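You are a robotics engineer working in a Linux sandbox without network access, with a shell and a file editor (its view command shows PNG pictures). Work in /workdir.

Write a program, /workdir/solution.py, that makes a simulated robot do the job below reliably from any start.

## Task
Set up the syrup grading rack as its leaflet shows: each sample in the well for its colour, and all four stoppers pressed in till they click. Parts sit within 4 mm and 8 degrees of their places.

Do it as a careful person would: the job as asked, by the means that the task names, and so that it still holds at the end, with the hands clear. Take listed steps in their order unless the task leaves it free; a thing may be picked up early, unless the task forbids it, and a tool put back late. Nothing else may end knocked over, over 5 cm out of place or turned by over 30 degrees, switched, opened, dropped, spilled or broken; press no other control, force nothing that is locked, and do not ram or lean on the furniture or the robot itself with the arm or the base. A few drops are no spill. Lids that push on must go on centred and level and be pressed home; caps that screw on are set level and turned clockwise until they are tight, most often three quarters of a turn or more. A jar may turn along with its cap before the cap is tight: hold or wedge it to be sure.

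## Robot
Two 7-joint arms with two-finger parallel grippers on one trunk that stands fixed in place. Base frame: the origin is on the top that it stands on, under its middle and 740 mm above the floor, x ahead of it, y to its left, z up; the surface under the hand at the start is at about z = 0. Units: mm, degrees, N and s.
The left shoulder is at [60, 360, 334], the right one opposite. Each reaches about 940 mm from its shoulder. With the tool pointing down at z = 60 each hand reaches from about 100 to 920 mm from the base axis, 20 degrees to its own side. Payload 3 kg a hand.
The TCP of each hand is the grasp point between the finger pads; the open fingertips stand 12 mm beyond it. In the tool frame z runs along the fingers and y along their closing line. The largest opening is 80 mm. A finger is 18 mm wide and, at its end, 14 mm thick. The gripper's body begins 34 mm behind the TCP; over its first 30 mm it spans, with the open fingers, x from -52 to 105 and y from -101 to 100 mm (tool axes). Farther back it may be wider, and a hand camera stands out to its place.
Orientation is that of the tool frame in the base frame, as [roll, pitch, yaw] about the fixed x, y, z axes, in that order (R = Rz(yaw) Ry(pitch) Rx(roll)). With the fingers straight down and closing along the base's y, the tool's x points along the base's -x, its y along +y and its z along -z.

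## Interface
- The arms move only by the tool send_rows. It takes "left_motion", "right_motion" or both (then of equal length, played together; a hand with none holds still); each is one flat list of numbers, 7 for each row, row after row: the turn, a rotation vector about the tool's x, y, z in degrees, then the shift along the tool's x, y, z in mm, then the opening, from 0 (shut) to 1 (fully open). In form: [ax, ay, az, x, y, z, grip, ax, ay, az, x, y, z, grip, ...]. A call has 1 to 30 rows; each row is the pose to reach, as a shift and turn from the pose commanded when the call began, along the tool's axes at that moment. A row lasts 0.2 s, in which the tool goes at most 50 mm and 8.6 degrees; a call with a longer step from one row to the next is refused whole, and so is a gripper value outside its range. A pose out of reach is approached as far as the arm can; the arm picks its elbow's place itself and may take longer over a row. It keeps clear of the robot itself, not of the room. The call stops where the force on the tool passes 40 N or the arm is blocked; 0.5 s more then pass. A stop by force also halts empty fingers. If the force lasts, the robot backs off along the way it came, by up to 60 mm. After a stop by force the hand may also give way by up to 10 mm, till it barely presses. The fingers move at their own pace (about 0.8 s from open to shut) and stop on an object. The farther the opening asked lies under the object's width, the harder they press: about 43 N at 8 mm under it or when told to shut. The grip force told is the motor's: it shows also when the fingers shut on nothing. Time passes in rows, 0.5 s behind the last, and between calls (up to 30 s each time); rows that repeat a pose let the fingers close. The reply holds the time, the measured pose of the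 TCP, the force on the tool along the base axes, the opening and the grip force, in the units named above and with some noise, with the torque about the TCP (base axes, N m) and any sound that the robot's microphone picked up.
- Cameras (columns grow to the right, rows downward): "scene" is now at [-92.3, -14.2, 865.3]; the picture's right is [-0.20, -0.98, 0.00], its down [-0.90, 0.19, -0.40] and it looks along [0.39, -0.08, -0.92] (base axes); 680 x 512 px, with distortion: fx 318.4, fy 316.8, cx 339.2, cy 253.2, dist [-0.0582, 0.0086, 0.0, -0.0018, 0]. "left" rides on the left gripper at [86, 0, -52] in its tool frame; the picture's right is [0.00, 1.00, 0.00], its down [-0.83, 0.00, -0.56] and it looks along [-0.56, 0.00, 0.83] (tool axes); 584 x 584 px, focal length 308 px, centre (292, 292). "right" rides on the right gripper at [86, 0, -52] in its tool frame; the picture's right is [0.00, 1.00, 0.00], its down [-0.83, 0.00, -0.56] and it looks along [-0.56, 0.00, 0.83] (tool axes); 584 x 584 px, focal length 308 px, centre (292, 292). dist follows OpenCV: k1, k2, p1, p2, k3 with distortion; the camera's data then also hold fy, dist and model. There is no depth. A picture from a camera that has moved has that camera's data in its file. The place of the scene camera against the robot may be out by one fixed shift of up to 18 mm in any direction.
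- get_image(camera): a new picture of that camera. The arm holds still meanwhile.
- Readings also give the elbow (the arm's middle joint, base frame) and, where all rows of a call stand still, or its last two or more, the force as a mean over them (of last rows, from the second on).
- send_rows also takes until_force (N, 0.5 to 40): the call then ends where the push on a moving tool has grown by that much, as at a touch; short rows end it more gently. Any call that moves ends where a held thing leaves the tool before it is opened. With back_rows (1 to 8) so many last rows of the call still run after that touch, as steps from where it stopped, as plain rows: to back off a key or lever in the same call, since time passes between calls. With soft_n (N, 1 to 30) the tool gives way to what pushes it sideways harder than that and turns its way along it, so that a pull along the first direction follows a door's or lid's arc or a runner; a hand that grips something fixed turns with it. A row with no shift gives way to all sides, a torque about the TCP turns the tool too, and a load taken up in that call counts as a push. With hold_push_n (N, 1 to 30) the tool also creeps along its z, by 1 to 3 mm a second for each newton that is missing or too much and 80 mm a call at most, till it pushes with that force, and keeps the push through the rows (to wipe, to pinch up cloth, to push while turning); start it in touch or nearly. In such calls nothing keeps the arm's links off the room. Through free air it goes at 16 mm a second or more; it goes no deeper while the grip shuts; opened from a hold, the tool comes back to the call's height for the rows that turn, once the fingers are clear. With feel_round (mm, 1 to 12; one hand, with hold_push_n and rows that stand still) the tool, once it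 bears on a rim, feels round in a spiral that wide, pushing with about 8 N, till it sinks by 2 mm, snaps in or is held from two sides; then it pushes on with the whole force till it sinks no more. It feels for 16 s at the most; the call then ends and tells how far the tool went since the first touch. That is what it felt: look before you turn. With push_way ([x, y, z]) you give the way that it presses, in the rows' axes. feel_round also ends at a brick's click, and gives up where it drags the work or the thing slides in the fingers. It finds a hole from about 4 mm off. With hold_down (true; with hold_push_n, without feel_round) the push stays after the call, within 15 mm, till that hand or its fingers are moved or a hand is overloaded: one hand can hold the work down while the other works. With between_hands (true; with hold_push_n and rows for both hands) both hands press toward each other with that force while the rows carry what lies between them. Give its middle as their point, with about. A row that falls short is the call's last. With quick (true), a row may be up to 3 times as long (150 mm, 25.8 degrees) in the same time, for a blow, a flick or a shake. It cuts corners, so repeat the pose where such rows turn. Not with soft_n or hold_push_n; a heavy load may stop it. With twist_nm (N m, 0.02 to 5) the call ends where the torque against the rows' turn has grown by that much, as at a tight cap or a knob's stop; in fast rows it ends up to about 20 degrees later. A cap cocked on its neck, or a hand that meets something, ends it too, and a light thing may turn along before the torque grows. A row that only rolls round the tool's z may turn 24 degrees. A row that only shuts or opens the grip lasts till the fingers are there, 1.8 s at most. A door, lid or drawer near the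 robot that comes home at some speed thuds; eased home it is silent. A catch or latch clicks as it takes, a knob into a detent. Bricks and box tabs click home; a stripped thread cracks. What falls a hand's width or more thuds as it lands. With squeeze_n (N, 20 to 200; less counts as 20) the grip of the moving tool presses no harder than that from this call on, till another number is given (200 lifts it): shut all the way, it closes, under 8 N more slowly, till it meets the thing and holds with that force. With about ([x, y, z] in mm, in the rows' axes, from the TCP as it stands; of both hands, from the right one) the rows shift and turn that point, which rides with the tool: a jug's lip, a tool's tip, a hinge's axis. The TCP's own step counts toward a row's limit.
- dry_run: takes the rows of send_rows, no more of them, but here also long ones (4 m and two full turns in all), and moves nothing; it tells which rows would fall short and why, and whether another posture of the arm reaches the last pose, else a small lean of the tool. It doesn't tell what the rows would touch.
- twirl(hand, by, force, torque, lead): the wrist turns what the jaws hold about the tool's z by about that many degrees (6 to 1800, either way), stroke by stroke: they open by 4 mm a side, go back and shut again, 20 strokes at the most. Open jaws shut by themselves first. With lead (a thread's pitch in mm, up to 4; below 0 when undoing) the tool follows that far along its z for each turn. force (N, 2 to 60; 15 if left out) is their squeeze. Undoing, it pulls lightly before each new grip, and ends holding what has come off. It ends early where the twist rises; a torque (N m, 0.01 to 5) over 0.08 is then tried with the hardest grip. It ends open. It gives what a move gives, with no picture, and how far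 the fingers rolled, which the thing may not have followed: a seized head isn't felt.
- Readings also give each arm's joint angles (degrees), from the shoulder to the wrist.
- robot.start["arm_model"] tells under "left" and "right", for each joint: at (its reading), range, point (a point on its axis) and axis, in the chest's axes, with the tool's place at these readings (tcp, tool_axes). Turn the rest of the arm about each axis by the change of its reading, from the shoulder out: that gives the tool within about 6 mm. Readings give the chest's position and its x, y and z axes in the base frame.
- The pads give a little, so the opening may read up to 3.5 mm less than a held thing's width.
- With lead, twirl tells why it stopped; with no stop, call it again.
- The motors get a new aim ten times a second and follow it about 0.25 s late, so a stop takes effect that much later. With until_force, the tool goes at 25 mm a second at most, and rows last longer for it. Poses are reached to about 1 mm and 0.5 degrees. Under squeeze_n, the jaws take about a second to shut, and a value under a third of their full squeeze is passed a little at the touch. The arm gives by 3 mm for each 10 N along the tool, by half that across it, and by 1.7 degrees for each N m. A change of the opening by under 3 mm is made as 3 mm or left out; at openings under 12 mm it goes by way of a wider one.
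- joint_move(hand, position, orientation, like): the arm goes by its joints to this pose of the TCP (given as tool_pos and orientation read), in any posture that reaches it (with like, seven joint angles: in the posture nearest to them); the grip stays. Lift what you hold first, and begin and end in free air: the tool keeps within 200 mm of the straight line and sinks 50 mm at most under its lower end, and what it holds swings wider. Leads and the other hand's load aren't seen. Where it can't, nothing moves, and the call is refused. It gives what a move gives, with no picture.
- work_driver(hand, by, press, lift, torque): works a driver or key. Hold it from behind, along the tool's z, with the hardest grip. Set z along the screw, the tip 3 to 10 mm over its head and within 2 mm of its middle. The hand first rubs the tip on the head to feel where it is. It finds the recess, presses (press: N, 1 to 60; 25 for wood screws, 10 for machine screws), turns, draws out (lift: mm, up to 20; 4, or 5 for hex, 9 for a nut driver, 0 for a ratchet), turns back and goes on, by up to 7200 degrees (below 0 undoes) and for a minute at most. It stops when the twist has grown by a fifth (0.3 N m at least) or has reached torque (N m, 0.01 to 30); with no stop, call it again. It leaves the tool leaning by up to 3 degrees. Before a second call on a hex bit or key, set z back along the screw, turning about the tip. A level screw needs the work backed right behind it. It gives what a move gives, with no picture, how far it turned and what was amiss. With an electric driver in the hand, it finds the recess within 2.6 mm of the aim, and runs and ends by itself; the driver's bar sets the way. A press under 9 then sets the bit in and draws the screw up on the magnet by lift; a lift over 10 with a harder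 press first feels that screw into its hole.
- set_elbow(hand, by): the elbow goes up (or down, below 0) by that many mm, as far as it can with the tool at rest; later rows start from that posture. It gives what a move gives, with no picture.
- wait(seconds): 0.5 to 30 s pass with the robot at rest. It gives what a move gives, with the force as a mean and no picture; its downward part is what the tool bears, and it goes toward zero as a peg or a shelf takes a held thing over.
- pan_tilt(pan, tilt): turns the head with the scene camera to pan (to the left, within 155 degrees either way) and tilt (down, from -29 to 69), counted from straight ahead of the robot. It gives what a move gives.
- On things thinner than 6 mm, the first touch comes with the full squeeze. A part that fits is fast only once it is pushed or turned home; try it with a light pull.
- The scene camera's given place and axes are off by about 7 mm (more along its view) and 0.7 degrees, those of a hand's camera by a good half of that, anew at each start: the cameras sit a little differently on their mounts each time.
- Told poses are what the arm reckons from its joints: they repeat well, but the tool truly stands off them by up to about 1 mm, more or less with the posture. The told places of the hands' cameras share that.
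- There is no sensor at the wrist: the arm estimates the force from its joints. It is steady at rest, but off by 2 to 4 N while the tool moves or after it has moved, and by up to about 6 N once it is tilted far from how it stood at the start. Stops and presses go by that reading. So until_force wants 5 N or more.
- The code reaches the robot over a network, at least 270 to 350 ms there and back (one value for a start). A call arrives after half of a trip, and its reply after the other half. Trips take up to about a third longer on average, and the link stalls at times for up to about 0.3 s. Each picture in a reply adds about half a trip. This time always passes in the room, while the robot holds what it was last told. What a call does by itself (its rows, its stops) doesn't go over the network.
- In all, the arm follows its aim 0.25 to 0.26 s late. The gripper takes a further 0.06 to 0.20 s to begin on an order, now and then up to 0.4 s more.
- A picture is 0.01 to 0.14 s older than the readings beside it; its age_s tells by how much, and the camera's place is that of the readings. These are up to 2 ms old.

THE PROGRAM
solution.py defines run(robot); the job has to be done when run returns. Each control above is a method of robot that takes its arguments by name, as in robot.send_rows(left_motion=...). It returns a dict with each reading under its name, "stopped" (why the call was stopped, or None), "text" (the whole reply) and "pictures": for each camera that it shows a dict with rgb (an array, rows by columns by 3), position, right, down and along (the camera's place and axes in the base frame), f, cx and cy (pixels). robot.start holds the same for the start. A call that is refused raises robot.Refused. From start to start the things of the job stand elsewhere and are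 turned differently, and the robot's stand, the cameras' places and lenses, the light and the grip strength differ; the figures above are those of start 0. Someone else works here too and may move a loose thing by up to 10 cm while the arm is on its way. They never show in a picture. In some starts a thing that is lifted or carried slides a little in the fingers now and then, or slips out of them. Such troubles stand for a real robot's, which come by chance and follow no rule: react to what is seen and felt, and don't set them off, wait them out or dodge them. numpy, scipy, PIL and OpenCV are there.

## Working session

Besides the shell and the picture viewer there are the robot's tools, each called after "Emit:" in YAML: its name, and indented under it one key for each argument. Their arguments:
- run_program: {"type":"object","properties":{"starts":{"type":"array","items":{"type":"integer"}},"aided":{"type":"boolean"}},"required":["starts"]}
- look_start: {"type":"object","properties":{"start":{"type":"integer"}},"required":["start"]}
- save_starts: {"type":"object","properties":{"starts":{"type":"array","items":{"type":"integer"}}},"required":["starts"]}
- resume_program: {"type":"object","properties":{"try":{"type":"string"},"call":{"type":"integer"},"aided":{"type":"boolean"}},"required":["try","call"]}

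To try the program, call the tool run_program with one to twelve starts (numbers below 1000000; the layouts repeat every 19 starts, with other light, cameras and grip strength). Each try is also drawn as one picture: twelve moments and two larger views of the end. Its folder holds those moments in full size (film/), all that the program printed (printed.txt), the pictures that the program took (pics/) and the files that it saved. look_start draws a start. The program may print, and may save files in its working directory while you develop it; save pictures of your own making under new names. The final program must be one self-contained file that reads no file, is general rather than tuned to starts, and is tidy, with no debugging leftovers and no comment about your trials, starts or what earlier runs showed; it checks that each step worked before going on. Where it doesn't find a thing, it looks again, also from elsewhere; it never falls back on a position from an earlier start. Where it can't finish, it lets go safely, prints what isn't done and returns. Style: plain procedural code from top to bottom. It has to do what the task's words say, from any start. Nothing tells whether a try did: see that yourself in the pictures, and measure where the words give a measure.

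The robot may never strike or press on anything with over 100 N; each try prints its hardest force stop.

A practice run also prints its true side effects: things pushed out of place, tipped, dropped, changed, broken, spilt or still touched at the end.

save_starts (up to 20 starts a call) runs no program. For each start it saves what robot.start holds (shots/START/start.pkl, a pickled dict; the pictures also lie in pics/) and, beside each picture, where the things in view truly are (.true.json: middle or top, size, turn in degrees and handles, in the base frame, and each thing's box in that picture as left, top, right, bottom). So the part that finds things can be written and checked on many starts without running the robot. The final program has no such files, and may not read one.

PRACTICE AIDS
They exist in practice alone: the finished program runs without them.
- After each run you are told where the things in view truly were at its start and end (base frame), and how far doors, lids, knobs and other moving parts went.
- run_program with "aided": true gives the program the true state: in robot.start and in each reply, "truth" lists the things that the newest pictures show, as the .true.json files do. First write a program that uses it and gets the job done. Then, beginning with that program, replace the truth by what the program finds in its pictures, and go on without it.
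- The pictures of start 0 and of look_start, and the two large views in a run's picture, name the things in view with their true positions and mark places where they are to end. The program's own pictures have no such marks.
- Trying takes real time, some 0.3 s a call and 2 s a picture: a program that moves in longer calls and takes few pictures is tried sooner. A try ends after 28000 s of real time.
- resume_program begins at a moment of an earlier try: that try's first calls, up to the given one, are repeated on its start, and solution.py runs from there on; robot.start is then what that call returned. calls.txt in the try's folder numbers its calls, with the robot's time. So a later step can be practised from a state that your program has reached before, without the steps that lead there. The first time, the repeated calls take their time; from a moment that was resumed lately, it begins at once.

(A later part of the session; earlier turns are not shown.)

```bash
cd /workdir && cat src/50_rack.py src/55_find.py
```

```text
# ---------------------------------------------------------------- finding the rack, and the cameras' mounts

def rack_pattern(yaw, pitch):
    """The rack's top as a pattern: 1 in its openings, below 0 on the wood between them."""
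    x, y, _ = np.moveaxis(plan_grid((-144, -144), (144, 144), pitch) @ turn("z", yaw), -1, 0)
    dark = (abs(x - SLOT[0]) < SLOT_HALF[0]) & (abs(y - SLOT[1]) < SLOT_HALF[1])
    dark |= np.hypot(x - HOLE[0], y - HOLE[1]) < HOLE_RADIUS
    for well in WELLS:
        dark |= np.maximum(abs(x - well[0]), abs(y - well[1])) < WELL_HALF
    wood = (abs(x) < RACK_HALF[0] - 2) & (abs(y) < RACK_HALF[1] - 2) & ~dark
    return (dark / dark.sum() - wood / wood.sum()).astype(np.float32)


def spot_rack(view, middle, span, yaws):
    """The best match of the rack's pattern within a span round a place: (score, pose)."""
    pitch = 2.0
    grid = plan_grid(middle[:2] - span - 144, middle[:2] + span + 144, pitch)
    red, valid = from_above(view, np.log(view.rgb[..., 0] + 10), grid + RACK_TOP * UP)
    around = cv2.morphologyEx(np.where(valid, red, 0), cv2.MORPH_CLOSE, np.ones((25, 25), np.uint8))
    dark = (np.clip((around - red - 0.15) / 0.3, 0, 1) * valid).astype(np.float32)
    best = (-1.0, None)
    for yaw in yaws:
        _, score, _, (column, row) = cv2.minMaxLoc(cv2.matchTemplate(dark, rack_pattern(yaw, pitch), cv2.TM_CCORR))
        best = max(best, (score, np.r_[grid[row + 72, column + 72], yaw]), key=lambda entry: entry[0])
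    return best


def finger_marks(opening):
    """Edges of the black pads, in the tool's frame."""
    edges = [((8.8, 9.4, -3.5), (8.8, 9.4, 7.5)), ((-7, 8.6, -5.5), (7, 8.6, -5.5)),
             ((8.8, 3, 9.55), (8.8, 12, 9.55)), ((-8.8, 1.5, -5.55), (-8.8, 6.5, -5.55))]
    marks = np.vstack([line_marks(start, end, 6) for start, end in edges]) + [0, opening / 2, 0, 0, 0, 0]
    return np.vstack([marks, marks * [1, -1, 1, 1, -1, 1]])


def calibrate(arm, views, guess):
    """Fits the error of a hand camera's mount to its pictures of the rack and the fingers. Returns the rack's pose."""
    spotted = [(view, *spot_rack(view, guess, 24, guess[3] + np.arange(-4, 4.1, 1.0))) for view in views]
    outline = corners((-135, -40, RACK_TOP), (135, 40, RACK_TOP))[::2]
    seen = [(view, project(view, placed(pose, outline))) for view, score, pose in spotted if score > 0.45]
    if len(seen) < 3:
        raise Setback(f"the {arm.hand} camera didn't see the rack often enough")
    # The state: the rack's pose, the mount's error, and the arm's own small error in each picture.
    start = np.r_[guess, np.zeros(6 + 6 * len(seen))]
    spread = np.r_[30, 30, 0.01, 10, 5, 5, 5, 0.4, 0.4, 0.4, np.tile([0.5, 0.5, 0.5, 0.08, 0.08, 0.08], len(seen))]

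    def shown(state, index, marks, on_rack):
        view = seen[index][0]
        aim(view, state[4:10] + on_rack * state[10:].reshape(-1, 6)[index])
        return moved_marks(marks, *((turn("z", state[3]), state[:3]) if on_rack else (view.tool, view.place)))

    def corner_errors(state):
        marks = np.hstack([outline, outline])
        return np.concatenate([(project(view, shown(state, index, marks, True)[:, :3]) - pixels).ravel() / 3
                               for index, (view, pixels) in enumerate(seen)])

    def edge_errors(state):
        return np.concatenate([((project(seen[index][0], shown(state, index, marks, on_rack)[:, :3]) - pixels)
                                * normals).sum(1) for index, marks, on_rack, pixels, normals in edges])

    state = solve(corner_errors, start, start, spread, 3.0, 5)
    for reach in (5.0, 3.0, 3.0, 2.0, 1.5):
        arm.mount, edges = state[4:10], []
        for (index, (view, _)), on_rack in product(enumerate(seen), (True, False) if reach < 5 else (True,)):
            marks = rack_marks() if on_rack else finger_marks(view.opening)
            in_room = shown(state, index, marks, on_rack)
            pixels, normals, contrast, visible = find_edges(view, in_room, reach * (1 if on_rack else 2), free_pixels(view))
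            good = (visible | (not on_rack)) & (contrast > 0.5)
            edges.append((index, marks[good], on_rack, pixels[good], normals[good]))
        state = solve(edge_errors, state, start, spread, reach / 3)
    errors = np.abs(edge_errors(state))
    if np.median(errors) > 0.7 or len(errors) < 400:
        raise Setback(f"the {arm.hand} camera's pictures of the rack don't agree")
    arm.mount = state[4:10]
    for view in views:
        aim(view, arm.mount)
    return state[:4]

# ---------------------------------------------------------------- finding the loose things

AREA = np.array([(30.0, -640.0), (560.0, 640.0)])


def paleness(view):
    """0 on wood, up to 1 on what is white or grey."""
    blue = np.log((view.rgb[..., 2] + 8) / (view.rgb[..., 0] + 8))
    return np.clip((blue - np.percentile(blue[::8, ::8], 25) - 0.15) / 0.5, 0, 1).astype(np.float32)


def darkness(view):
    """0 on wood and its shadows, up to 1 on what is dark brown or black."""
    red = np.log(view.rgb[..., 0] + 10)
    return np.clip((cv2.morphologyEx(red, cv2.MORPH_CLOSE, np.ones((61, 61), np.uint8)) - red - 0.15) / 0.4, 0, 1)


def greenness(view):
    return (view.rgb[..., 1] > 1.05 * np.maximum(view.rgb[..., 0], view.rgb[..., 2])).astype(np.float32)


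def laid_out(view, image, things, grid, above=0.0):
    """An image laid out on a grid of points; NaN where it shows the hand, or one of the things above a height."""
    free, pixels = free_pixels(view).copy(), project(view, grid)
    for thing in things:
        blot_thing(free, view, thing, above)
    values = sample(image, pixels)
    values[sample(free, pixels) == 0] = np.nan
    return values


def agreed(values):
    """The mean over the pictures (the first axis) that show a place, held down where they are few."""
    return np.nansum(values, 0) / (np.isfinite(values).sum(0) + 1.0)


def mean_over(image, pattern):
    """The mean of an image under a pattern round each place; NaN where much of that is hidden."""
    pattern = (pattern / np.abs(pattern).sum()).astype(np.float32)
    share = cv2.filter2D(np.isfinite(image).astype(np.float32), -1, np.abs(pattern), borderType=cv2.BORDER_CONSTANT)
    total = cv2.filter2D(np.nan_to_num(image), -1, pattern, borderType=cv2.BORDER_CONSTANT)
    return np.where(share > 0.6, total / np.maximum(share, 0.6), np.nan)


def roundness(colours, ring, offsets):
    """How well the edges round each place follow a ring."""
    down, across = np.gradient(np.sqrt(colours + 30), axis=(0, 1))
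    strength = (across ** 2 + down ** 2).sum(-1) + 0.15 ** 2
    angle = 2 * np.radians(bearing(offsets))
    return (mean_over((across ** 2 - down ** 2).sum(-1) / strength, ring * np.cos(angle))
            + mean_over(2 * (across * down).sum(-1) / strength, ring * np.sin(angle))) * 2 / np.pi


def peaks_of(scores, grid, count, apart):
    """The places of the highest scores, some mm apart: (score, place)."""
    scores, peaks = np.nan_to_num(scores, nan=-1.0), []
    for _ in range(count):
        index = np.unravel_index(scores.argmax(), scores.shape)
        peaks.append((scores[index], grid[index]))
        scores[length(grid - grid[index]) < apart] = -np.inf
    return peaks


def round_spots(views, things, area, cue, heights, radius, count):
    """Places at one of these heights with a ring of edges of this radius and much of a cue just inside it."""
    pitch = 1.5
    grid, offsets = plan_grid(*area, pitch), plan_grid((-18, -18), (18, 18), pitch)
    ring, band = abs(length(offsets) - radius) < 2, abs(length(offsets) - radius + 2) < 1.5
    rings, cues = [], []
    for view in views:
        image = np.dstack([view.rgb, cue(view)])
        flats = [laid_out(view, image, things, grid + height * UP, height * (cue is darkness)) for height in heights]
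        rings.append([roundness(flat[..., :3], ring, offsets) for flat in flats])
        cues.append([mean_over(flat[..., 3], band) for flat in flats])
    scores = agreed(np.array(rings)) * (agreed(np.array(cues)) + 0.1)
    grid[..., 2] = np.array(heights)[scores.argmax(0)]
    return peaks_of(scores.max(0), grid, count, 19)


def pale_planes(views, things, grid, heights):
    """How pale the pictures agree each place is, at each of these heights."""
    cues = [(view, paleness(view), things) for view in views]
    return [agreed(np.array([laid_out(*cue, grid + height * UP) for cue in cues])).astype(np.float32) for height in heights]


def strip_spots(views, things, area, height, yaws, half, near, far, beside):
    """Poses of a long pale strip at a height, from near to far in its own y, with wood at its ends and beside it."""
    grid = plan_grid(*area, 2.0)
    plane, scores = pale_planes(views, things, grid, [height])[0], []
    for yaw in yaws:
        x, y, _ = np.moveaxis(plan_grid((-half - 30,) * 2, (half + 30,) * 2, 2.0) @ turn("z", yaw), -1, 0)
        inside, ends = [(abs(x) > a) & (abs(x) < b) & (y >= near) & (y <= far) for a, b in ((-1, half), (half + 4, half + 24))]
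        sides = (abs(x) < half) & (np.abs(y[..., None] - beside).min(-1) < 4)
        pattern = inside / inside.sum() - 0.3 * ends / ends.sum() - 0.7 * sides / sides.sum()
        scores.append(cv2.filter2D(plane, -1, pattern.astype(np.float32), borderType=cv2.BORDER_CONSTANT))
    grid[..., 2] = np.array(yaws)[np.argmax(scores, 0)]
    return [(spot * [1, 1, 0], turn("z", spot[2])) for _, spot in peaks_of(np.max(scores, 0), grid, 4, 12)]


def rod_spots(views, things, area):
    """Places with a thin pale upright rod."""
    grid, radius = plan_grid(*area, 2.0), length(plan_grid((-14, -14), (14, 14), 2.0))
    plane = np.mean(pale_planes(views, things, grid, np.arange(45.0, 130.0, 20.0)), 0)
    return [spot for _, spot in peaks_of(mean_over(plane, radius < 3.5) - mean_over(plane, abs(radius - 12) < 2), grid, 4, 15)]


def neck_spots(views, things):
    """Places low over the table or the rack with a small pale thing."""
    grid, radius, heights = plan_grid(*AREA, 2.0), length(plan_grid((-20, -20), (20, 20), 2.0)), [15.0, 24.0, 34.0, 55.0]
    scores = np.array([mean_over(plane, radius < 7) - mean_over(plane, abs(radius - 18) < 2)
                       for plane in pale_planes(views, things, grid, heights)])
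    grid[..., 2] = np.array(heights)[scores.argmax(0)]
    return [spot for _, spot in peaks_of(scores.max(0), grid, 6, 19)]


def guesses(kind, views, things, area):
    """Poses that things of a kind may have in an area."""
    if kind == "leaflet":
        return [new_thing(kind, *pose) for pose in strip_spots(views, things, area, 0.0, np.arange(-120.0, -59.0, 2.0), 210, 2, 16, [-9])]
    if kind == "plate":
        return [new_thing(kind, spot + 3 * UP, axes)
                for spot, axes in strip_spots(views, things, area, 92.0, np.arange(0.0, 180.0, 3.0), 100, -2.5, 2.5, [-12, 12])]
    if kind == "hydrometer":
        return [new_thing(kind, spot + 3 * UP) for spot in rod_spots(views, things, area)]
    if kind == "sample":
        spots = round_spots(views, things, area, paleness, [SAMPLE_TOP, SAMPLE_TOP + TRAY_FLOOR], 9.0, 8)
        return [new_thing(kind, spot - SAMPLE_TOP * UP, turn("z", yaw)) for _, spot in spots for yaw in (0, 30, 60)]
    return [new_thing(kind, spot) for _, spot in round_spots(views, things, area, darkness, [15.0, 22.0], 12.0, 8)]


# How far a thing may be off a guess: shifts and turns along its own axes.
SPREADS = {"leaflet": [15, 15, 0.01, 0.01, 0.01, 3], "plate": [6, 6, 4, 3, 0.01, 4], "hydrometer": [5, 5, 4, 2, 2, 0.01],
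           "sample": [3, 3, 3, 0.01, 0.01, 20], "stopper": [3, 3, 4, 0.01, 0.01, 0.01]}
FALLEN_SPREAD = [5, 5, 5, 8, 8, 12]


def tipped(toward, tilt):
    return turn("z", toward) @ turn("y", tilt)


def resting(kind, middle, tilt, toward):
    """A thing tipped toward a bearing that rests on the table or a tray with its middle over a place."""
    thing = new_thing(kind, np.zeros(3), tipped(toward, tilt))
    thing.origin = (middle - middle_of(thing)) * [1, 1, 0] + (TRAY_FLOOR / 2 - np.vstack(parts_of(thing))[:, 2].min()) * UP
    return thing


def fit_stopper(near, sights, nudged=0):
    """A stopper near another, upright or lying in whichever way suits the pictures best.

    So many of the best fits are nudged and fitted again.
    """
    def tried(axes, origin, turns):
        found = fit(new_thing("stopper", origin, axes), sights, [4, 4, 4, turns, turns, 0.01], (3, 2, 1.2))
        return found.score - 0.03 * (turns > 1), found

    fits = [tried(near.axes, near.origin, 12)]
    for tilt, toward in [(0, 0), (180, 0), *product((60, 90, 135), range(0, 360, 24 if nudged else 40))]:
        guess = resting("stopper", near.origin, tilt, toward)
        fits.append(tried(guess.axes, np.r_[near.origin[:2], guess.origin[2]], 12 if tilt % 180 else 0.01))
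    for _, found in sorted(fits, key=lambda entry: -entry[0])[:nudged]:
        fits += [tried(found.axes @ spin(13 * way(angle)), found.origin, 12) for angle in range(0, 360, 60)]
    return max(fits, key=lambda entry: entry[0])[1]


def fit_fallen(near, sights):
    """A sample or the hydrometer that lies about as given, rolled and shifted along its length as suits the pictures."""
    rolls = (0, 30, 60) if near.kind == "sample" else (0,)
    guesses = [new_thing(near.kind, near.origin + shift * near.axes[:, 2], near.axes @ turn("z", roll))
               for shift, roll in product((0, -7, 7), rolls)]
    return max((fit(guess, sights, FALLEN_SPREAD, (5, 3, 2, 1.2)) for guess in guesses), key=lambda found: found.score)


def distinct(fits):
    """The fits that are the best at their place, the surest first."""
    found = []
    for thing in sorted(fits, key=lambda thing: -thing.score):
        if all(length(middle_of(thing) - middle_of(other)) > 19 for other in found):
            found.append(thing)
    return found


def find(kind, views, things, area=AREA):
    """Things of a kind that the pictures show apart from the known ones, the surest first."""
    fits = []
    for guess in guesses(kind, views, things, area):
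        sights = sights_of(guess, views, things)
        fits.append(fit_stopper(guess, sights) if kind == "stopper" else
                    fit(guess, sights, SPREADS[kind], (4, 2.5, 1.5) if kind in ("sample", "hydrometer") else (10, 5, 3)))
    return distinct(fits)


def find_fallen(kind, views, things):
    """Samples or a hydrometer that have fallen over, the surest first."""
    pale, fits = [thing for thing in things if thing.kind != "rack"], []
    if kind == "sample":
        spots = [(spot, 66.0, np.arange(0.0, 360.0, 20.0)) for spot in neck_spots(views, pale)]
    else:
        spots = [(spot + height * UP, 60.0, bearing(axes[:, 0]) + np.array([0.0, 180.0])) for height in (10.0, 30.0)
                 for spot, axes in strip_spots(views, pale, AREA, height, np.arange(0.0, 180.0, 4.0), 58, -4, 4, [-15, 15])]
    for spot, along, bearings in spots:
        guesses = [new_thing(kind, spot - along * way(toward), tipped(toward, 90)) for toward in bearings]
        sights = sights_of(new_thing("stopper", spot), views, things)
        rough = max((fit(guess, sights, FALLEN_SPREAD, (7, 4, 2.5)) for guess in guesses), key=lambda found: found.score)
        sights = plain_sights(rough, views, things, 0.55)
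        fits += [fit_fallen(rough, sights)] if len(sights) > 1 else []
    return distinct([found for found in fits if cloud_of(found)[:, 2].min() > -6])


def hue_of(bottle, sights):
    """The hue of a sample as logarithms of red over green and green over blue, without glints.

    It is taken at the shoulder, which tints the glass. A fallen one shows only its side, where the colour is fuller.
    """
    height, strength = (53.0, 1.0) if bottle.axes[2, 2] > 0.8 else (28.0, 0.35)
    normals = way(np.arange(0.0, 360.0, 10.0)) @ bottle.axes.T
    points, hues = bottle.origin + 13 * normals + height * bottle.axes[:, 2], [np.zeros((0, 2))]
    for view, free in sights:
        pixels = project(view, points)
        shown = (sample(free, pixels) > 0) & (normals @ unit(view.eye - points.mean(0)) > -0.15)
        colours = sample(view.rgb, pixels)[shown]
        hues.append(-np.diff(np.log(colours[colours.min(1) < 190] + 10), axis=1))
    hues = np.vstack(hues)
    return strength * np.median(hues, 0) if len(hues) else np.zeros(2)
```

```bash
cd /workdir && cat src/60_plan.py src/70_stock.py
```

```text
# ---------------------------------------------------------------- planning a transfer

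LEANS = (0.0, 12.0, -12.0, 22.0, -20.0, 33.0, -28.0, 44.0, 51.0)
HOPELESS = 380.0  # the cost from which a plan isn't worth trying


def tips_below(lean):
    """How far the fingers' lowest corners are under the TCP."""
    return 12 * np.cos(np.radians(lean)) + 9.5 * abs(np.sin(np.radians(lean)))


def tilt_of(thing):
    return np.degrees(np.arccos(np.clip(thing.axes[2, 2], -1, 1)))


def grasps_for(thing, search):
    """Ways to take a thing: (tool pose, width between the fingers, how far they sweep it sideways, cost).

    The search is "coarse", "fine" for tight corners, or "sweep" for a thing that the hand can't centre on.
    """
    up, yaw, fallen = thing.axes[:, 2], bearing(thing.axes[:, 0]), 15 < tilt_of(thing) < 168
    any_way = np.arange(0.0, 360.0, {"coarse": 15.0, "fine": 5.0, "sweep": 7.5}[search])
    if fallen and search != "sweep":
        any_way = bearing(up) + np.array([0.0, 180.0])
    # Each hold: headings, a point on the thing's axis, how far the fingertips reach under it, width and cost.
    holds = {"sample": [(yaw + np.arange(4) * 90.0, 45.0, 10.0, 30.0, 0.0),
                        (yaw + np.arange(4) * 90.0, 45.0, 2.0, 30.0, 6.0), (any_way, 68.0, 6.0, 19.2, 22.0)],
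             "stopper": [(any_way, 0.0, 5.5, 23.0, 0.0), (any_way, 0.0, 2.5, 23.0, 6.0)][:1 if search == "sweep" else 2],
             "hydrometer": [(any_way, 108.0, 10.0, 7.4, 0.0)],
             "plate": [(yaw + np.arange(2) * 180.0, 80.0, 16.0, 4.0, 0.0),
                       (yaw + np.arange(2) * 180.0, 80.0, 4.0, 4.0, 8.0)]}[thing.kind]
    if fallen and thing.kind == "sample":
        holds = [(any_way, along, under, 30.0, 7.0 - under) for along in (32.0, 38.0) for under in (7.0, 2.0)]
        holds += [(any_way + 90, SAMPLE_TOP / 2, under, SAMPLE_TOP, 17.0 - under) for under in (7.0, 2.0)]
    if fallen and thing.kind == "hydrometer":
        holds = [(any_way, along, 4.0, 7.4, (108 - along) / 3) for along in (108.0, 96.0, 84.0)]
    leans = {"coarse": LEANS, "fine": np.arange(-36.0, 60.0, 3.0), "sweep": np.arange(-30.0, 55.0, 5.0)}[search]
    grasps = []
    for headings, along, under, width, cost in holds:
        point = thing.origin + along * up
        tips = max(3.0, point[2] - under - 3 * (1 - up[2] ** 2))
        for heading, lean, aside in product(headings, leans, (-23, -12, 0, 12, 23) if search == "sweep" else (0,)):
            spot = point + (7 if search == "coarse" else 9) * np.sin(np.radians(lean)) * way(heading)
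            spot = spot + aside * way(heading + 90)
            grasps.append((np.r_[spot[:2], tips + tips_below(lean), heading, lean], width, abs(aside), cost + abs(aside)))
    return grasps


def hold_of(thing, pose):
    """Where a thing lies in the tool's frame once the fingers have centred it at a pose."""
    axes = tool_axes(pose[3], pose[4])
    origin = axes.T @ (thing.origin - pose[:3]) - [0, axes[:, 1] @ (middle_of(thing) - pose[:3]), 0]
    return Record(thing=thing, origin=origin, axes=axes.T @ thing.axes, taken_at=pose)


def by_its_ends(hold):
    return hold.thing.kind == "sample" and abs(hold.axes[1, 2]) > 0.5


def upright_lean(hold):
    return np.degrees(np.arctan2(hold.axes[0, 2], -hold.axes[2, 2]))


def pose_to_set(hold, origin, heading, lean):
    """The tool pose that puts the origin of what is held at a place."""
    return np.r_[origin - tool_axes(heading, lean) @ hold.origin, heading, lean]


def at_home(job, kind, well):
    return next((thing for thing in job.things if thing.home and (thing.kind, thing.well) == (kind, well)), None)


def seat_of(job, kind, well):
    """Where a thing's origin is once it sits in the rack."""
    bottle = at_home(job, "sample", well)
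    if kind == "stopper" and bottle:
        return bottle.origin + (SAMPLE_TOP + CAP_HALF) * bottle.axes[:, 2]
    spot = {"hydrometer": HOLE, "plate": SLOT}.get(kind) or WELLS[well]
    return job.rack.axes @ np.r_[spot, RACK_FLOOR] + job.rack.origin


def settings_in_rack(job, hold):
    """Tool poses that set what is held into its seat, each with a cost."""
    thing, lean = hold.thing, upright_lean(hold)
    if not -44 < lean < 63 or by_its_ends(hold):
        return []
    step = {"sample": 90, "plate": 180}.get(thing.kind, 30)
    yaw = bearing(job.rack.axes[:, 0]) - (bearing(tool_axes(0, lean) @ hold.axes[:, 0]) if step > 30 else 0)
    return [(pose_to_set(hold, seat_of(job, thing.kind, thing.well), yaw + angle, lean), 0.0) for angle in range(0, 360, step)]


def settings_on_table(job, hold):
    """Tool poses that put what is held on a bare place, as nearly upright as the hand allows, each with a cost.

    What can't be stood up like this, and has no rest halfway as a stopper has, is laid with its top toward free room.
    """
    upright, kind, settings = upright_lean(hold), hold.thing.kind, []
    lean = np.clip(upright, -24.0, 50.0) if kind == "stopper" else np.clip(upright, -40.0, 63.0)
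    cost = 0.9 * max(60.0, abs(upright - lean)) - 30
    flat = by_its_ends(hold) or kind != "stopper" and abs(upright - lean) > 4
    if flat:
        lean, cost = hold.taken_at[4] if by_its_ends(hold) else upright - np.copysign(90.0, upright), 100.0
    cloud = (CLOUDS[kind] @ hold.axes.T + hold.origin) @ tool_axes(0, lean).T
    height = max(TRAY_FLOOR + 1 - cloud[:, 2].min(), tips_below(lean) + 3)
    for spot, open_to in job.bare:
        for heading in open_to - bearing(tool_axes(0, lean) @ hold.axes[:, 2]) if flat else range(0, 360, 60):
            place = spot - turn("z", heading) @ cloud.mean(0)
            settings.append((np.r_[place[:2], height, heading, lean], cost))
    return settings


def pose_cost(pose, opening, points):
    """What speaks against a pose at a thing: little room round the hand, and lean."""
    gap = gap_at(hand_boxes(opening), pose, points)
    return np.inf if gap < 1.5 else 60 / gap + 0.2 * abs(pose[4]) + 0.004 * pose[4] ** 2


def posture_cost(arm, joints):
    """What speaks against a posture: joints near their ends, a stretched arm, and an elbow near the mast."""
    if joints is None:
        return np.inf
    hinges = forward(arm, joints)[2]
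    off_mast = length(np.linspace(hinges[3], hinges[4], 9)[:, :2]).min()
    return 40 / spare_range(arm, joints) + max(0.0, 75 - joints[3]) * 0.2 + max(0.0, 148 - off_mast) * 1.5


def near_points(points, place, radius=260.0):
    return points[length(points[:, :2] - place[:2]) < radius]


def failure_cost(job, arm, pose):
    """Grasps like ones that didn't work come last."""
    cost = 0.0
    for other_arm, other in job.failures:
        if other_arm is arm:
            apart = length(np.r_[(other[:3] - pose[:3]) / 14, wrap(other[3] - pose[3]) / 20, (other[4] - pose[4]) / 8])
            cost += 100 / (1 + 6 * apart ** 2) + 6 * (length(other[:3] - pose[:3]) < 40)
    return cost


def picks_for(job, arm, thing, grasps):
    """The best ways for an arm to take a thing, in order."""
    points, rough, picks = near_points(obstacles(job, arm, thing), thing.origin), [], []
    for pose, width, aside, extra in grasps:
        axes = tool_axes(*pose[3:])
        if box_gap(GUARD, pose[:3], axes, job.body, -np.inf) > 1 and box_gap(hand_boxes(0)[6:], pose[:3], axes, cloud_of(thing)) > 3:
            openings = [(min(80.0, width + 2 * aside + play), 60 / play) for play in (18.0, 9.0)]
            cost, opening = min((pose_cost(pose, opening, points) + cramped, opening) for opening, cramped in openings)
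            rough.append(Record(arm=arm, grasp=headings_for(arm, pose), width=width, opening=opening, aside=aside,
                                hold=hold_of(thing, pose), cost=cost + extra + failure_cost(job, arm, pose)))
    for pick in sorted(rough, key=lambda pick: pick.cost):
        if np.isfinite(pick.cost) and len(picks) < 60:
            pick.joints = natural_joints(arm, pick.grasp)
            pick.cost += posture_cost(arm, pick.joints)
            picks += [pick] * (pick.joints is not None)
    return sorted(picks, key=lambda pick: pick.cost)


def ranked_settings(arm, pick, settings, points, known):
    """The poses to set a thing down that have room and lie in reach, with their costs, the best first."""
    ranked = []
    for pose, extra in settings:
        key = (arm.hand, pick.width, *pose.round())
        if key not in known:
            known[key] = pose_cost(pose, min(80.0, pick.width + 9), near_points(points, pose))
            if np.isfinite(known[key]):
                known[key] += posture_cost(arm, natural_joints(arm, pose))
        pose = headings_for(arm, pose)
        ranked.append((extra + known[key] + 0.02 * abs(pose[3] - pick.grasp[3]), pose))
    return sorted((entry for entry in ranked if np.isfinite(entry[0])), key=lambda entry: entry[0])


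def way_out(job, plan, points):
    """Poses from a grasp to where the hand is free to rise: straight up, or on a slant out of a tight corner.

    Returns them with the postures at their end and high over it, or None.
    """
    arm, grasp, thing = plan.arm, plan.grasp, plan.hold.thing
    points, boxes = near_points(points, grasp, 360.0), np.concatenate([hand_boxes(plan.opening), load_box(plan.hold)])
    room = min(gap_at(boxes[:-1], grasp, points), 9.0) - 1.0
    lifted = shifted(grasp, (18 if thing.kind == "stopper" else 45) * UP)
    slants = [reach * way(grasp[3] + angle) for reach in (45, 95) for angle in (0, 180, 45, -45, 135, -135, 90, -90)]
    for slant in [np.zeros(3)] + slants:
        hover = shifted(lifted, slant + 28 * UP) if slant.any() else shifted(grasp, 55 * UP)
        slanted = leg(lifted, hover, 14.0)
        poses = leg(grasp, lifted, 8.0) + slanted
        if all(gap_at(boxes[:-1], pose, points) > room for pose in poses + leg(hover, at_height(hover, HIGH))) \
                and all(gap_at(boxes, pose, points) > 2 for pose in slanted * bool(slant.any())):
            joints = posture_after(arm, plan.joints, poses, points)
            above = None if joints is None else posture_above(job, arm, hover, joints)
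            if above is not None:
                return [grasp] + poses, joints, above
    return None


def best_transfer(job, thing, settings_for, search, like=None):
    """The best plan for taking a thing and setting it down that the arm's model can follow, or None.

    Like an earlier plan, it keeps to that one's arm and about to its grasp.
    """
    plans, known, points = [], {}, {arm.hand: obstacles(job, arm, thing) for arm in job.arms}
    grasps = [grasp for grasp in grasps_for(thing, search) if like is None
              or abs(wrap(grasp[0][3] - like.grasp[3])) < 16 and abs(grasp[0][4] - like.grasp[4]) < 7]
    for arm in job.arms if like is None else [like.arm]:
        picks = picks_for(job, arm, thing, [grasp for grasp in grasps if settings_for(job, hold_of(thing, grasp[0]))])
        for pick in picks[:40]:
            for cost, pose in ranked_settings(arm, pick, settings_for(job, pick.hold), points[arm.hand], known)[:3]:
                plans.append(Record(**{**vars(pick), "cost": pick.cost + cost}, setting=pose, settings_for=settings_for,
                                    search=search))
    ways = {}
    for plan in sorted(plans, key=lambda plan: plan.cost):
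        if id(plan.hold) not in ways:
            ways[id(plan.hold)] = way_out(job, plan, points[plan.arm.hand])
        if ways[id(plan.hold)] is not None:
            plan.out, joints, plan.above = ways[id(plan.hold)]
            boxes = np.concatenate([hand_boxes(max(plan.width, 30.0)), load_box(plan.hold)])
            plan.carry, _ = find_route(plan.arm, joints, plan.out[-1], plan.setting, points[plan.arm.hand], boxes)
            if plan.carry is not None:
                return plan
    return None


def cheapest_plan(job, thing):
    """A plan straight into the rack if there is a good one, else one that puts the thing where it is easier to take.

    Returns its cost and the plan, which is None if there is none worth trying.
    """
    options = [(settings_in_rack, "coarse", 0.0), (settings_in_rack, "fine", 0.0)]
    if thing.kind == "stopper":
        options += [(settings_on_table, "coarse", 40.0), (settings_on_table, "sweep", 50.0)]
    elif thing.kind != "plate":
        options += [(settings_on_table, "fine", 10.0 if tilt_of(thing) > 15 else 60.0)]
    least, best = HOPELESS, None
    for settings_for, search, extra in options:
        plan = best_transfer(job, thing, settings_for, search) if least > 70 + extra else None
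        if plan is not None and plan.cost + extra < least:
            least, best = plan.cost + extra, plan
    return least, best


def plan_for(job, thing):
    """The cheapest plan for a thing, or one that first puts aside a loose neighbour that is much in the way."""
    cost, plan = cheapest_plan(job, thing)
    neighbours = [other for other in job.things if other.kind in ("sample", "stopper", "hydrometer") and not other.in_rack
                  and other is not thing and length(other.origin - thing.origin) < (70 if other.kind == "stopper" else 170)]
    for other in sorted(neighbours, key=lambda other: length(other.origin - thing.origin)) if cost > 160 else []:
        without = Record(**{**vars(job), "things": [rest for rest in job.things if rest is not other]})
        if cheapest_plan(without, thing)[0] < cost - 40:
            aside = best_transfer(job, other, settings_on_table, "coarse")
            if aside is not None and aside.cost < HOPELESS / 2:
                return aside
    if plan is None:
        raise Setback(f"neither hand gets at the {thing.kind} at {thing.origin.round()}")
    return plan

# ---------------------------------------------------------------- taking stock

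STATIONS = np.array([(343, 380, 322, 0, 20), (430, 250, 322, 0, 20), (330, 250, 322, 0, 32), (343, 120, 322, 0, 20)], float)
SHIFTS = [(25, -60, -40, -25, -4), (-10, 60, -20, 30, 6), (50, -20, -50, 0, -14)]  # of the stations, for more looks
COUNTS = {"plate": 1, "sample": 4, "hydrometer": 1, "stopper": 4}
HUES = np.array([(0.14, 0.41), (0.33, 0.17), (0.11, 0.01), (0.0, 0.0)])  # yellow, orange, red-brown, black


def pictures_from(job, arm, poses):
    views = []
    for pose in poses:
        try:
            reach(job, arm, pose)
            views.append(look(job, arm))
        except Setback as setback:
            print("a view is left out:", setback)
    return views


def survey(job, shift=(0, 0, 0, 0, 0)):
    """Pictures of the whole table from both hands."""
    return [view for arm in sorted(job.arms, key=lambda arm: arm.parked)
            for view in pictures_from(job, arm, (STATIONS + shift) * [1, arm.side, 1, arm.side, 1])]


def rack_at(pose):
    return new_thing("rack", pose[:3], turn("z", pose[3]))


def with_rack(job, rack, thing):
    """The origin and the axes that a thing in the rack has with the rack at another pose."""
    change = rack.axes @ job.rack.axes.T
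    return change @ (thing.origin - job.rack.origin) + rack.origin, change @ thing.axes


def fit_rack(job, guess, views):
    others = [new_thing(thing.kind, *with_rack(job, guess, thing)) if thing.in_rack else thing
              for thing in job.things if thing is not job.rack]
    return fit(guess, sights_of(guess, views, others), [4, 4, 0.01, 0.01, 0.01, 2], (5, 3, 2, 1.2))


def move_rack(job, rack):
    for thing in job.things:
        if thing.in_rack:
            thing.origin, thing.axes = with_rack(job, rack, thing)
    job.rack.origin, job.rack.axes = rack.origin * [1, 1, 0], turn("z", bearing(rack.axes[:, 0]))


def spot_rack_in(views, yaws):
    """Each picture's best match of the rack anywhere on the table, the surest first."""
    spotted = [spot_rack(view, np.r_[330.0, view.eye[1]], np.array([190, 300]), yaws) for view in views]
    return sorted(spotted, key=lambda entry: -entry[0])


def find_rack_again(job, views):
    """Updates the rack's pose, with a wider search if it isn't where it was."""
    fits = [fit_rack(job, job.rack, views)]
    if fits[0].score < 0.45:
        yaws = bearing(job.rack.axes[:, 0]) + np.arange(-45.0, 46.0, 3.0)
        for (_, pose), along in product(spot_rack_in(views, yaws)[:4], range(-36, 37, 9)):
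            fits.append(fit_rack(job, rack_at(pose + np.r_[along * way(pose[3]), 0]), views))
    move_rack(job, max(fits, key=lambda rack: rack.score))


def get_bearings(job, shift):
    """Finds the rack and calibrates both hand cameras on it. Returns the pictures of the table."""
    views = survey(job, shift)
    score, pose = (spot_rack_in(views, np.arange(0.0, 360.0, 4.0)) or [(0.0, None)])[0]
    if score < 0.7:
        raise Setback("the rack isn't in sight")
    job.rack = rack_at(pose)
    job.things = [job.rack] + find("leaflet", views, [job.rack])[:1]
    for arm in sorted(job.arms, key=lambda arm: arm.parked):
        out = pose[:3] - arm.shoulder
        spot = arm.shoulder + unit(out) * max(length(out), 380.0) + 190 * UP
        close = pictures_from(job, arm, [np.r_[spot, bearing(out) + angle, 0] for angle in (-80, 0, 80)])
        pose = calibrate(arm, close + [view for view in views if view.arm is arm], pose)
    move_rack(job, rack_at(pose))
    return views


def fit_in_rack(job, thing, views):
    """A thing at its seat: all the way down, unless the pictures clearly show it caught higher up."""
    seat = new_thing(thing.kind, seat_of(job, thing.kind, thing.well), job.rack.axes)
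    sights = sights_of(seat, views, [other for other in job.things if other is not thing and other is not job.rack])
    # Each state: shift along the rack, height, tilt along the rack, and lean across it.
    states = [(0, 0, 0, 0), (0, 12, 0, 0), (0, 24, 0, 0)]
    spreads = {"sample": ([1, 1, 0.01, 0.01, 0.01, 2], [1, 1, 5, 0.01, 0.01, 2]),
               "plate": ([1, 0.5, 0.01, 1.5, 0.3, 0.3], [5, 0.5, 1, 2, 0.7, 0.3])
               }.get(thing.kind, ([1, 1, 0.01, 2, 2, 0.01], [2, 2, 5, 5, 5, 0.01]))
    if thing.kind == "stopper":
        states = [(0, 0, 0, 0), (0, 9, 0, 0), (0, 0.5, 180, 0)] + [(0, 5, *(30 * way(angle)[:2])) for angle in (0, 90, 180, 270)]
    if thing.kind == "plate":
        states = [(shift, 12 * abs(np.sign(shift)), -7 * np.sign(shift), lean)
                  for shift in (0, 6, -6, 15, -15, 26, -26) for lean in (-3, 0, 3)]
    fits = []
    for shift, height, tilt, lean in states:
        guess = new_thing(seat.kind, seat.origin + seat.axes @ [shift, 0, height], seat.axes @ turn("xy", (lean, tilt)))
        found = fit(guess, sights, spreads[bool(height)], (4, 2.5, 1.2), floor=RACK_TOP + 1)
        fits.append((found.score - 0.08 * bool(height), found))
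    return max(fits, key=lambda entry: entry[0])[1]


def check_seat(job, thing, views):
    """Notes if a thing that was put into the rack is home. Tells if it is there at all."""
    found = fit_in_rack(job, thing, views)
    off = found.origin - seat_of(job, thing.kind, thing.well)
    thing.home = found.score > 0.3 and abs(off[2]) < 3.5 and length(off) < 5 and tilt_of(found) < 7 and thing.pressed
    thing.origin, thing.axes = found.origin - off[2] * thing.home * UP, found.axes
    return found.score > 0.3


def assign_wells(job, bottles, views):
    """Gives each loose sample the well for its colour."""
    hues = np.array([hue_of(bottle, sights_of(bottle, views, job.things)) for bottle in bottles]).reshape(-1, 2)
    taken = [thing.well for thing in job.things if thing.kind == "sample" and thing.in_rack]
    wells = min(permutations(set(range(4)) - set(taken), len(bottles)),
                key=lambda wells: ((hues - job.hues[list(wells)]) ** 2).sum())
    for bottle, well, hue in zip(bottles, wells, hues):
        bottle.well = well
        if len(bottles) == 4:
            job.hues[well] = hue


def clutter_in(views):
    """Points on what is green in all pictures, and so no part of the job."""
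    grid, cues, points = plan_grid(AREA[0], AREA[1] + [0, 100], 10.0), [greenness(view) for view in views], []
    for height in range(15, 125, 20):
        values = np.array([laid_out(view, cue, [], grid + height * UP) for view, cue in zip(views, cues)])
        points.append(grid[(np.nansum(values, 0) > 1.9) & (np.nansum(1 - values, 0) < 0.5)] + height * UP)
    return np.vstack(points)


def open_bearings(job, spot, points):
    """The bearings from a place toward which a hand can lean far over."""
    def open_for(pose):
        return gap_at(hand_boxes(48.0), pose, points) > 7 \
            and min(posture_cost(arm, natural_joints(arm, pose)) for arm in job.arms) < 8

    return np.array([toward for toward in range(0, 360, 20)
                     if any(open_for(np.r_[spot + 20 * (UP + way(toward)), toward + half_turn, lean])
                            for half_turn, lean in ((0, 48), (180, -29)))], float)


def bare_places(job, views):
    """A few places in easy reach with nothing but plain wood round them, each with its open bearings."""
    grid, disc = plan_grid((180, -480), (440, 480), 3.0), length(plan_grid((-39, -39), (39, 39), 3.0)) < 39
    flats = [laid_out(view, np.log(view.rgb[..., 1] + 10), [], grid) for view in views]
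    edges = [mean_over(np.minimum(np.hypot(*np.gradient(flat)), 0.1) ** 2, disc) for flat in flats]
    rough = (np.nansum(edges, 0) + 0.001) / (np.isfinite(edges).sum(0) + 0.1)
    points = np.vstack([cloud_of(thing) for thing in job.things] + [job.body, job.clutter])
    spots = [spot for _, spot in peaks_of(-rough, grid, 10, 50)]
    spots.sort(key=lambda spot: -min(120.0, length(points[:, :2] - spot[:2]).min()))
    return [(spot, open_bearings(job, spot, points)) for spot in spots[:5]]


def surest(job, found):
    """The finds that are good enough to go by, the best first. Places where a close look showed nothing count less."""
    for thing in found:
        thing.score -= 0.1 * sum(length(thing.origin - place) < 8 for place in job.doubted)
    return sorted((thing for thing in found if thing.score > 0.33), key=lambda thing: -thing.score)


def strays(job, kind, views):
    """Things of a kind that have fallen into seats which are thought to be empty."""
    filled, found = [(thing.kind, thing.well) for thing in job.things if thing.in_rack], []
    for well in range(COUNTS[kind]):
        if (kind, well) not in filled and (kind != "stopper" or ("sample", well) in filled):
            found.append(fit_in_rack(job, Record(kind=kind, well=well), views))
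            found[-1].well = well
    return [thing for thing in found if thing.score > 0.42]


def find_loose(job, kind, views):
    """The things of a kind that aren't known to be in the rack. Odd places are searched if some are missing."""
    missing = COUNTS[kind] - sum(thing.kind == kind for thing in job.things)
    found = surest(job, find(kind, views, job.things))[:missing] if missing else []
    sure = [thing for thing in found if thing.score > 0.47]
    if len(sure) < missing:
        fallen = find_fallen(kind, views, job.things + sure) if kind in ("sample", "hydrometer") else []
        found = distinct(found + surest(job, fallen + strays(job, kind, views)))[:missing]
    return found


def tray_under(loose):
    """The tray that holds the plate and the hydrometer, if both still stand in it."""
    for plate, hydrometer in product(loose["plate"], loose["hydrometer"]):
        offset = (plate.origin - hydrometer.origin) * [1, 1, 0]
        if abs(length(offset) - 65) < 6 and tilt_of(hydrometer) < 15:
            toward = bearing(plate.axes[:, 1] * (plate.axes[:, 1] @ offset))
            return [new_thing("tray", hydrometer.origin * [1, 1, 0], turn("z", toward - 90))]
    return []


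def take_stock(job, views):
    """Works out from pictures of the table where everything is. Tells if all was found."""
    find_rack_again(job, views)
    trays = [thing for thing in job.things if thing.kind == "tray"]
    job.things = [job.rack] + [thing for thing in job.things if thing.in_rack]
    job.things = [thing for thing in job.things if thing is job.rack or check_seat(job, thing, views)]
    job.things += [leaflet for leaflet in find("leaflet", views, job.things)[:1] if leaflet.score > 0.25]
    job.clutter, loose = clutter_in(views), {}
    for kind in COUNTS:
        loose[kind] = find_loose(job, kind, views)
        job.things += loose[kind]
    assign_wells(job, loose["sample"], views)
    for thing in sum(loose.values(), []):
        if length(thing.origin - seat_of(job, thing.kind, thing.well)) < 30 and tilt_of(thing) < 15 + 180 * (thing.kind == "stopper"):
            thing.in_rack, thing.pressed = True, thing.kind != "stopper"
            check_seat(job, thing, views)
    job.things += trays or tray_under(loose)
    job.bare = bare_places(job, views)
    return all(sum(thing.kind == kind for thing in job.things) == count for kind, count in COUNTS.items())


def look_round(job, views=None):
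    """Takes stock, with more pictures from elsewhere if something is missing."""
    views = views or survey(job)
    if len(views) < 4 or not take_stock(job, views):
        views = survey(job, next(job.elsewhere)) + views
        if views:
            take_stock(job, views)
```

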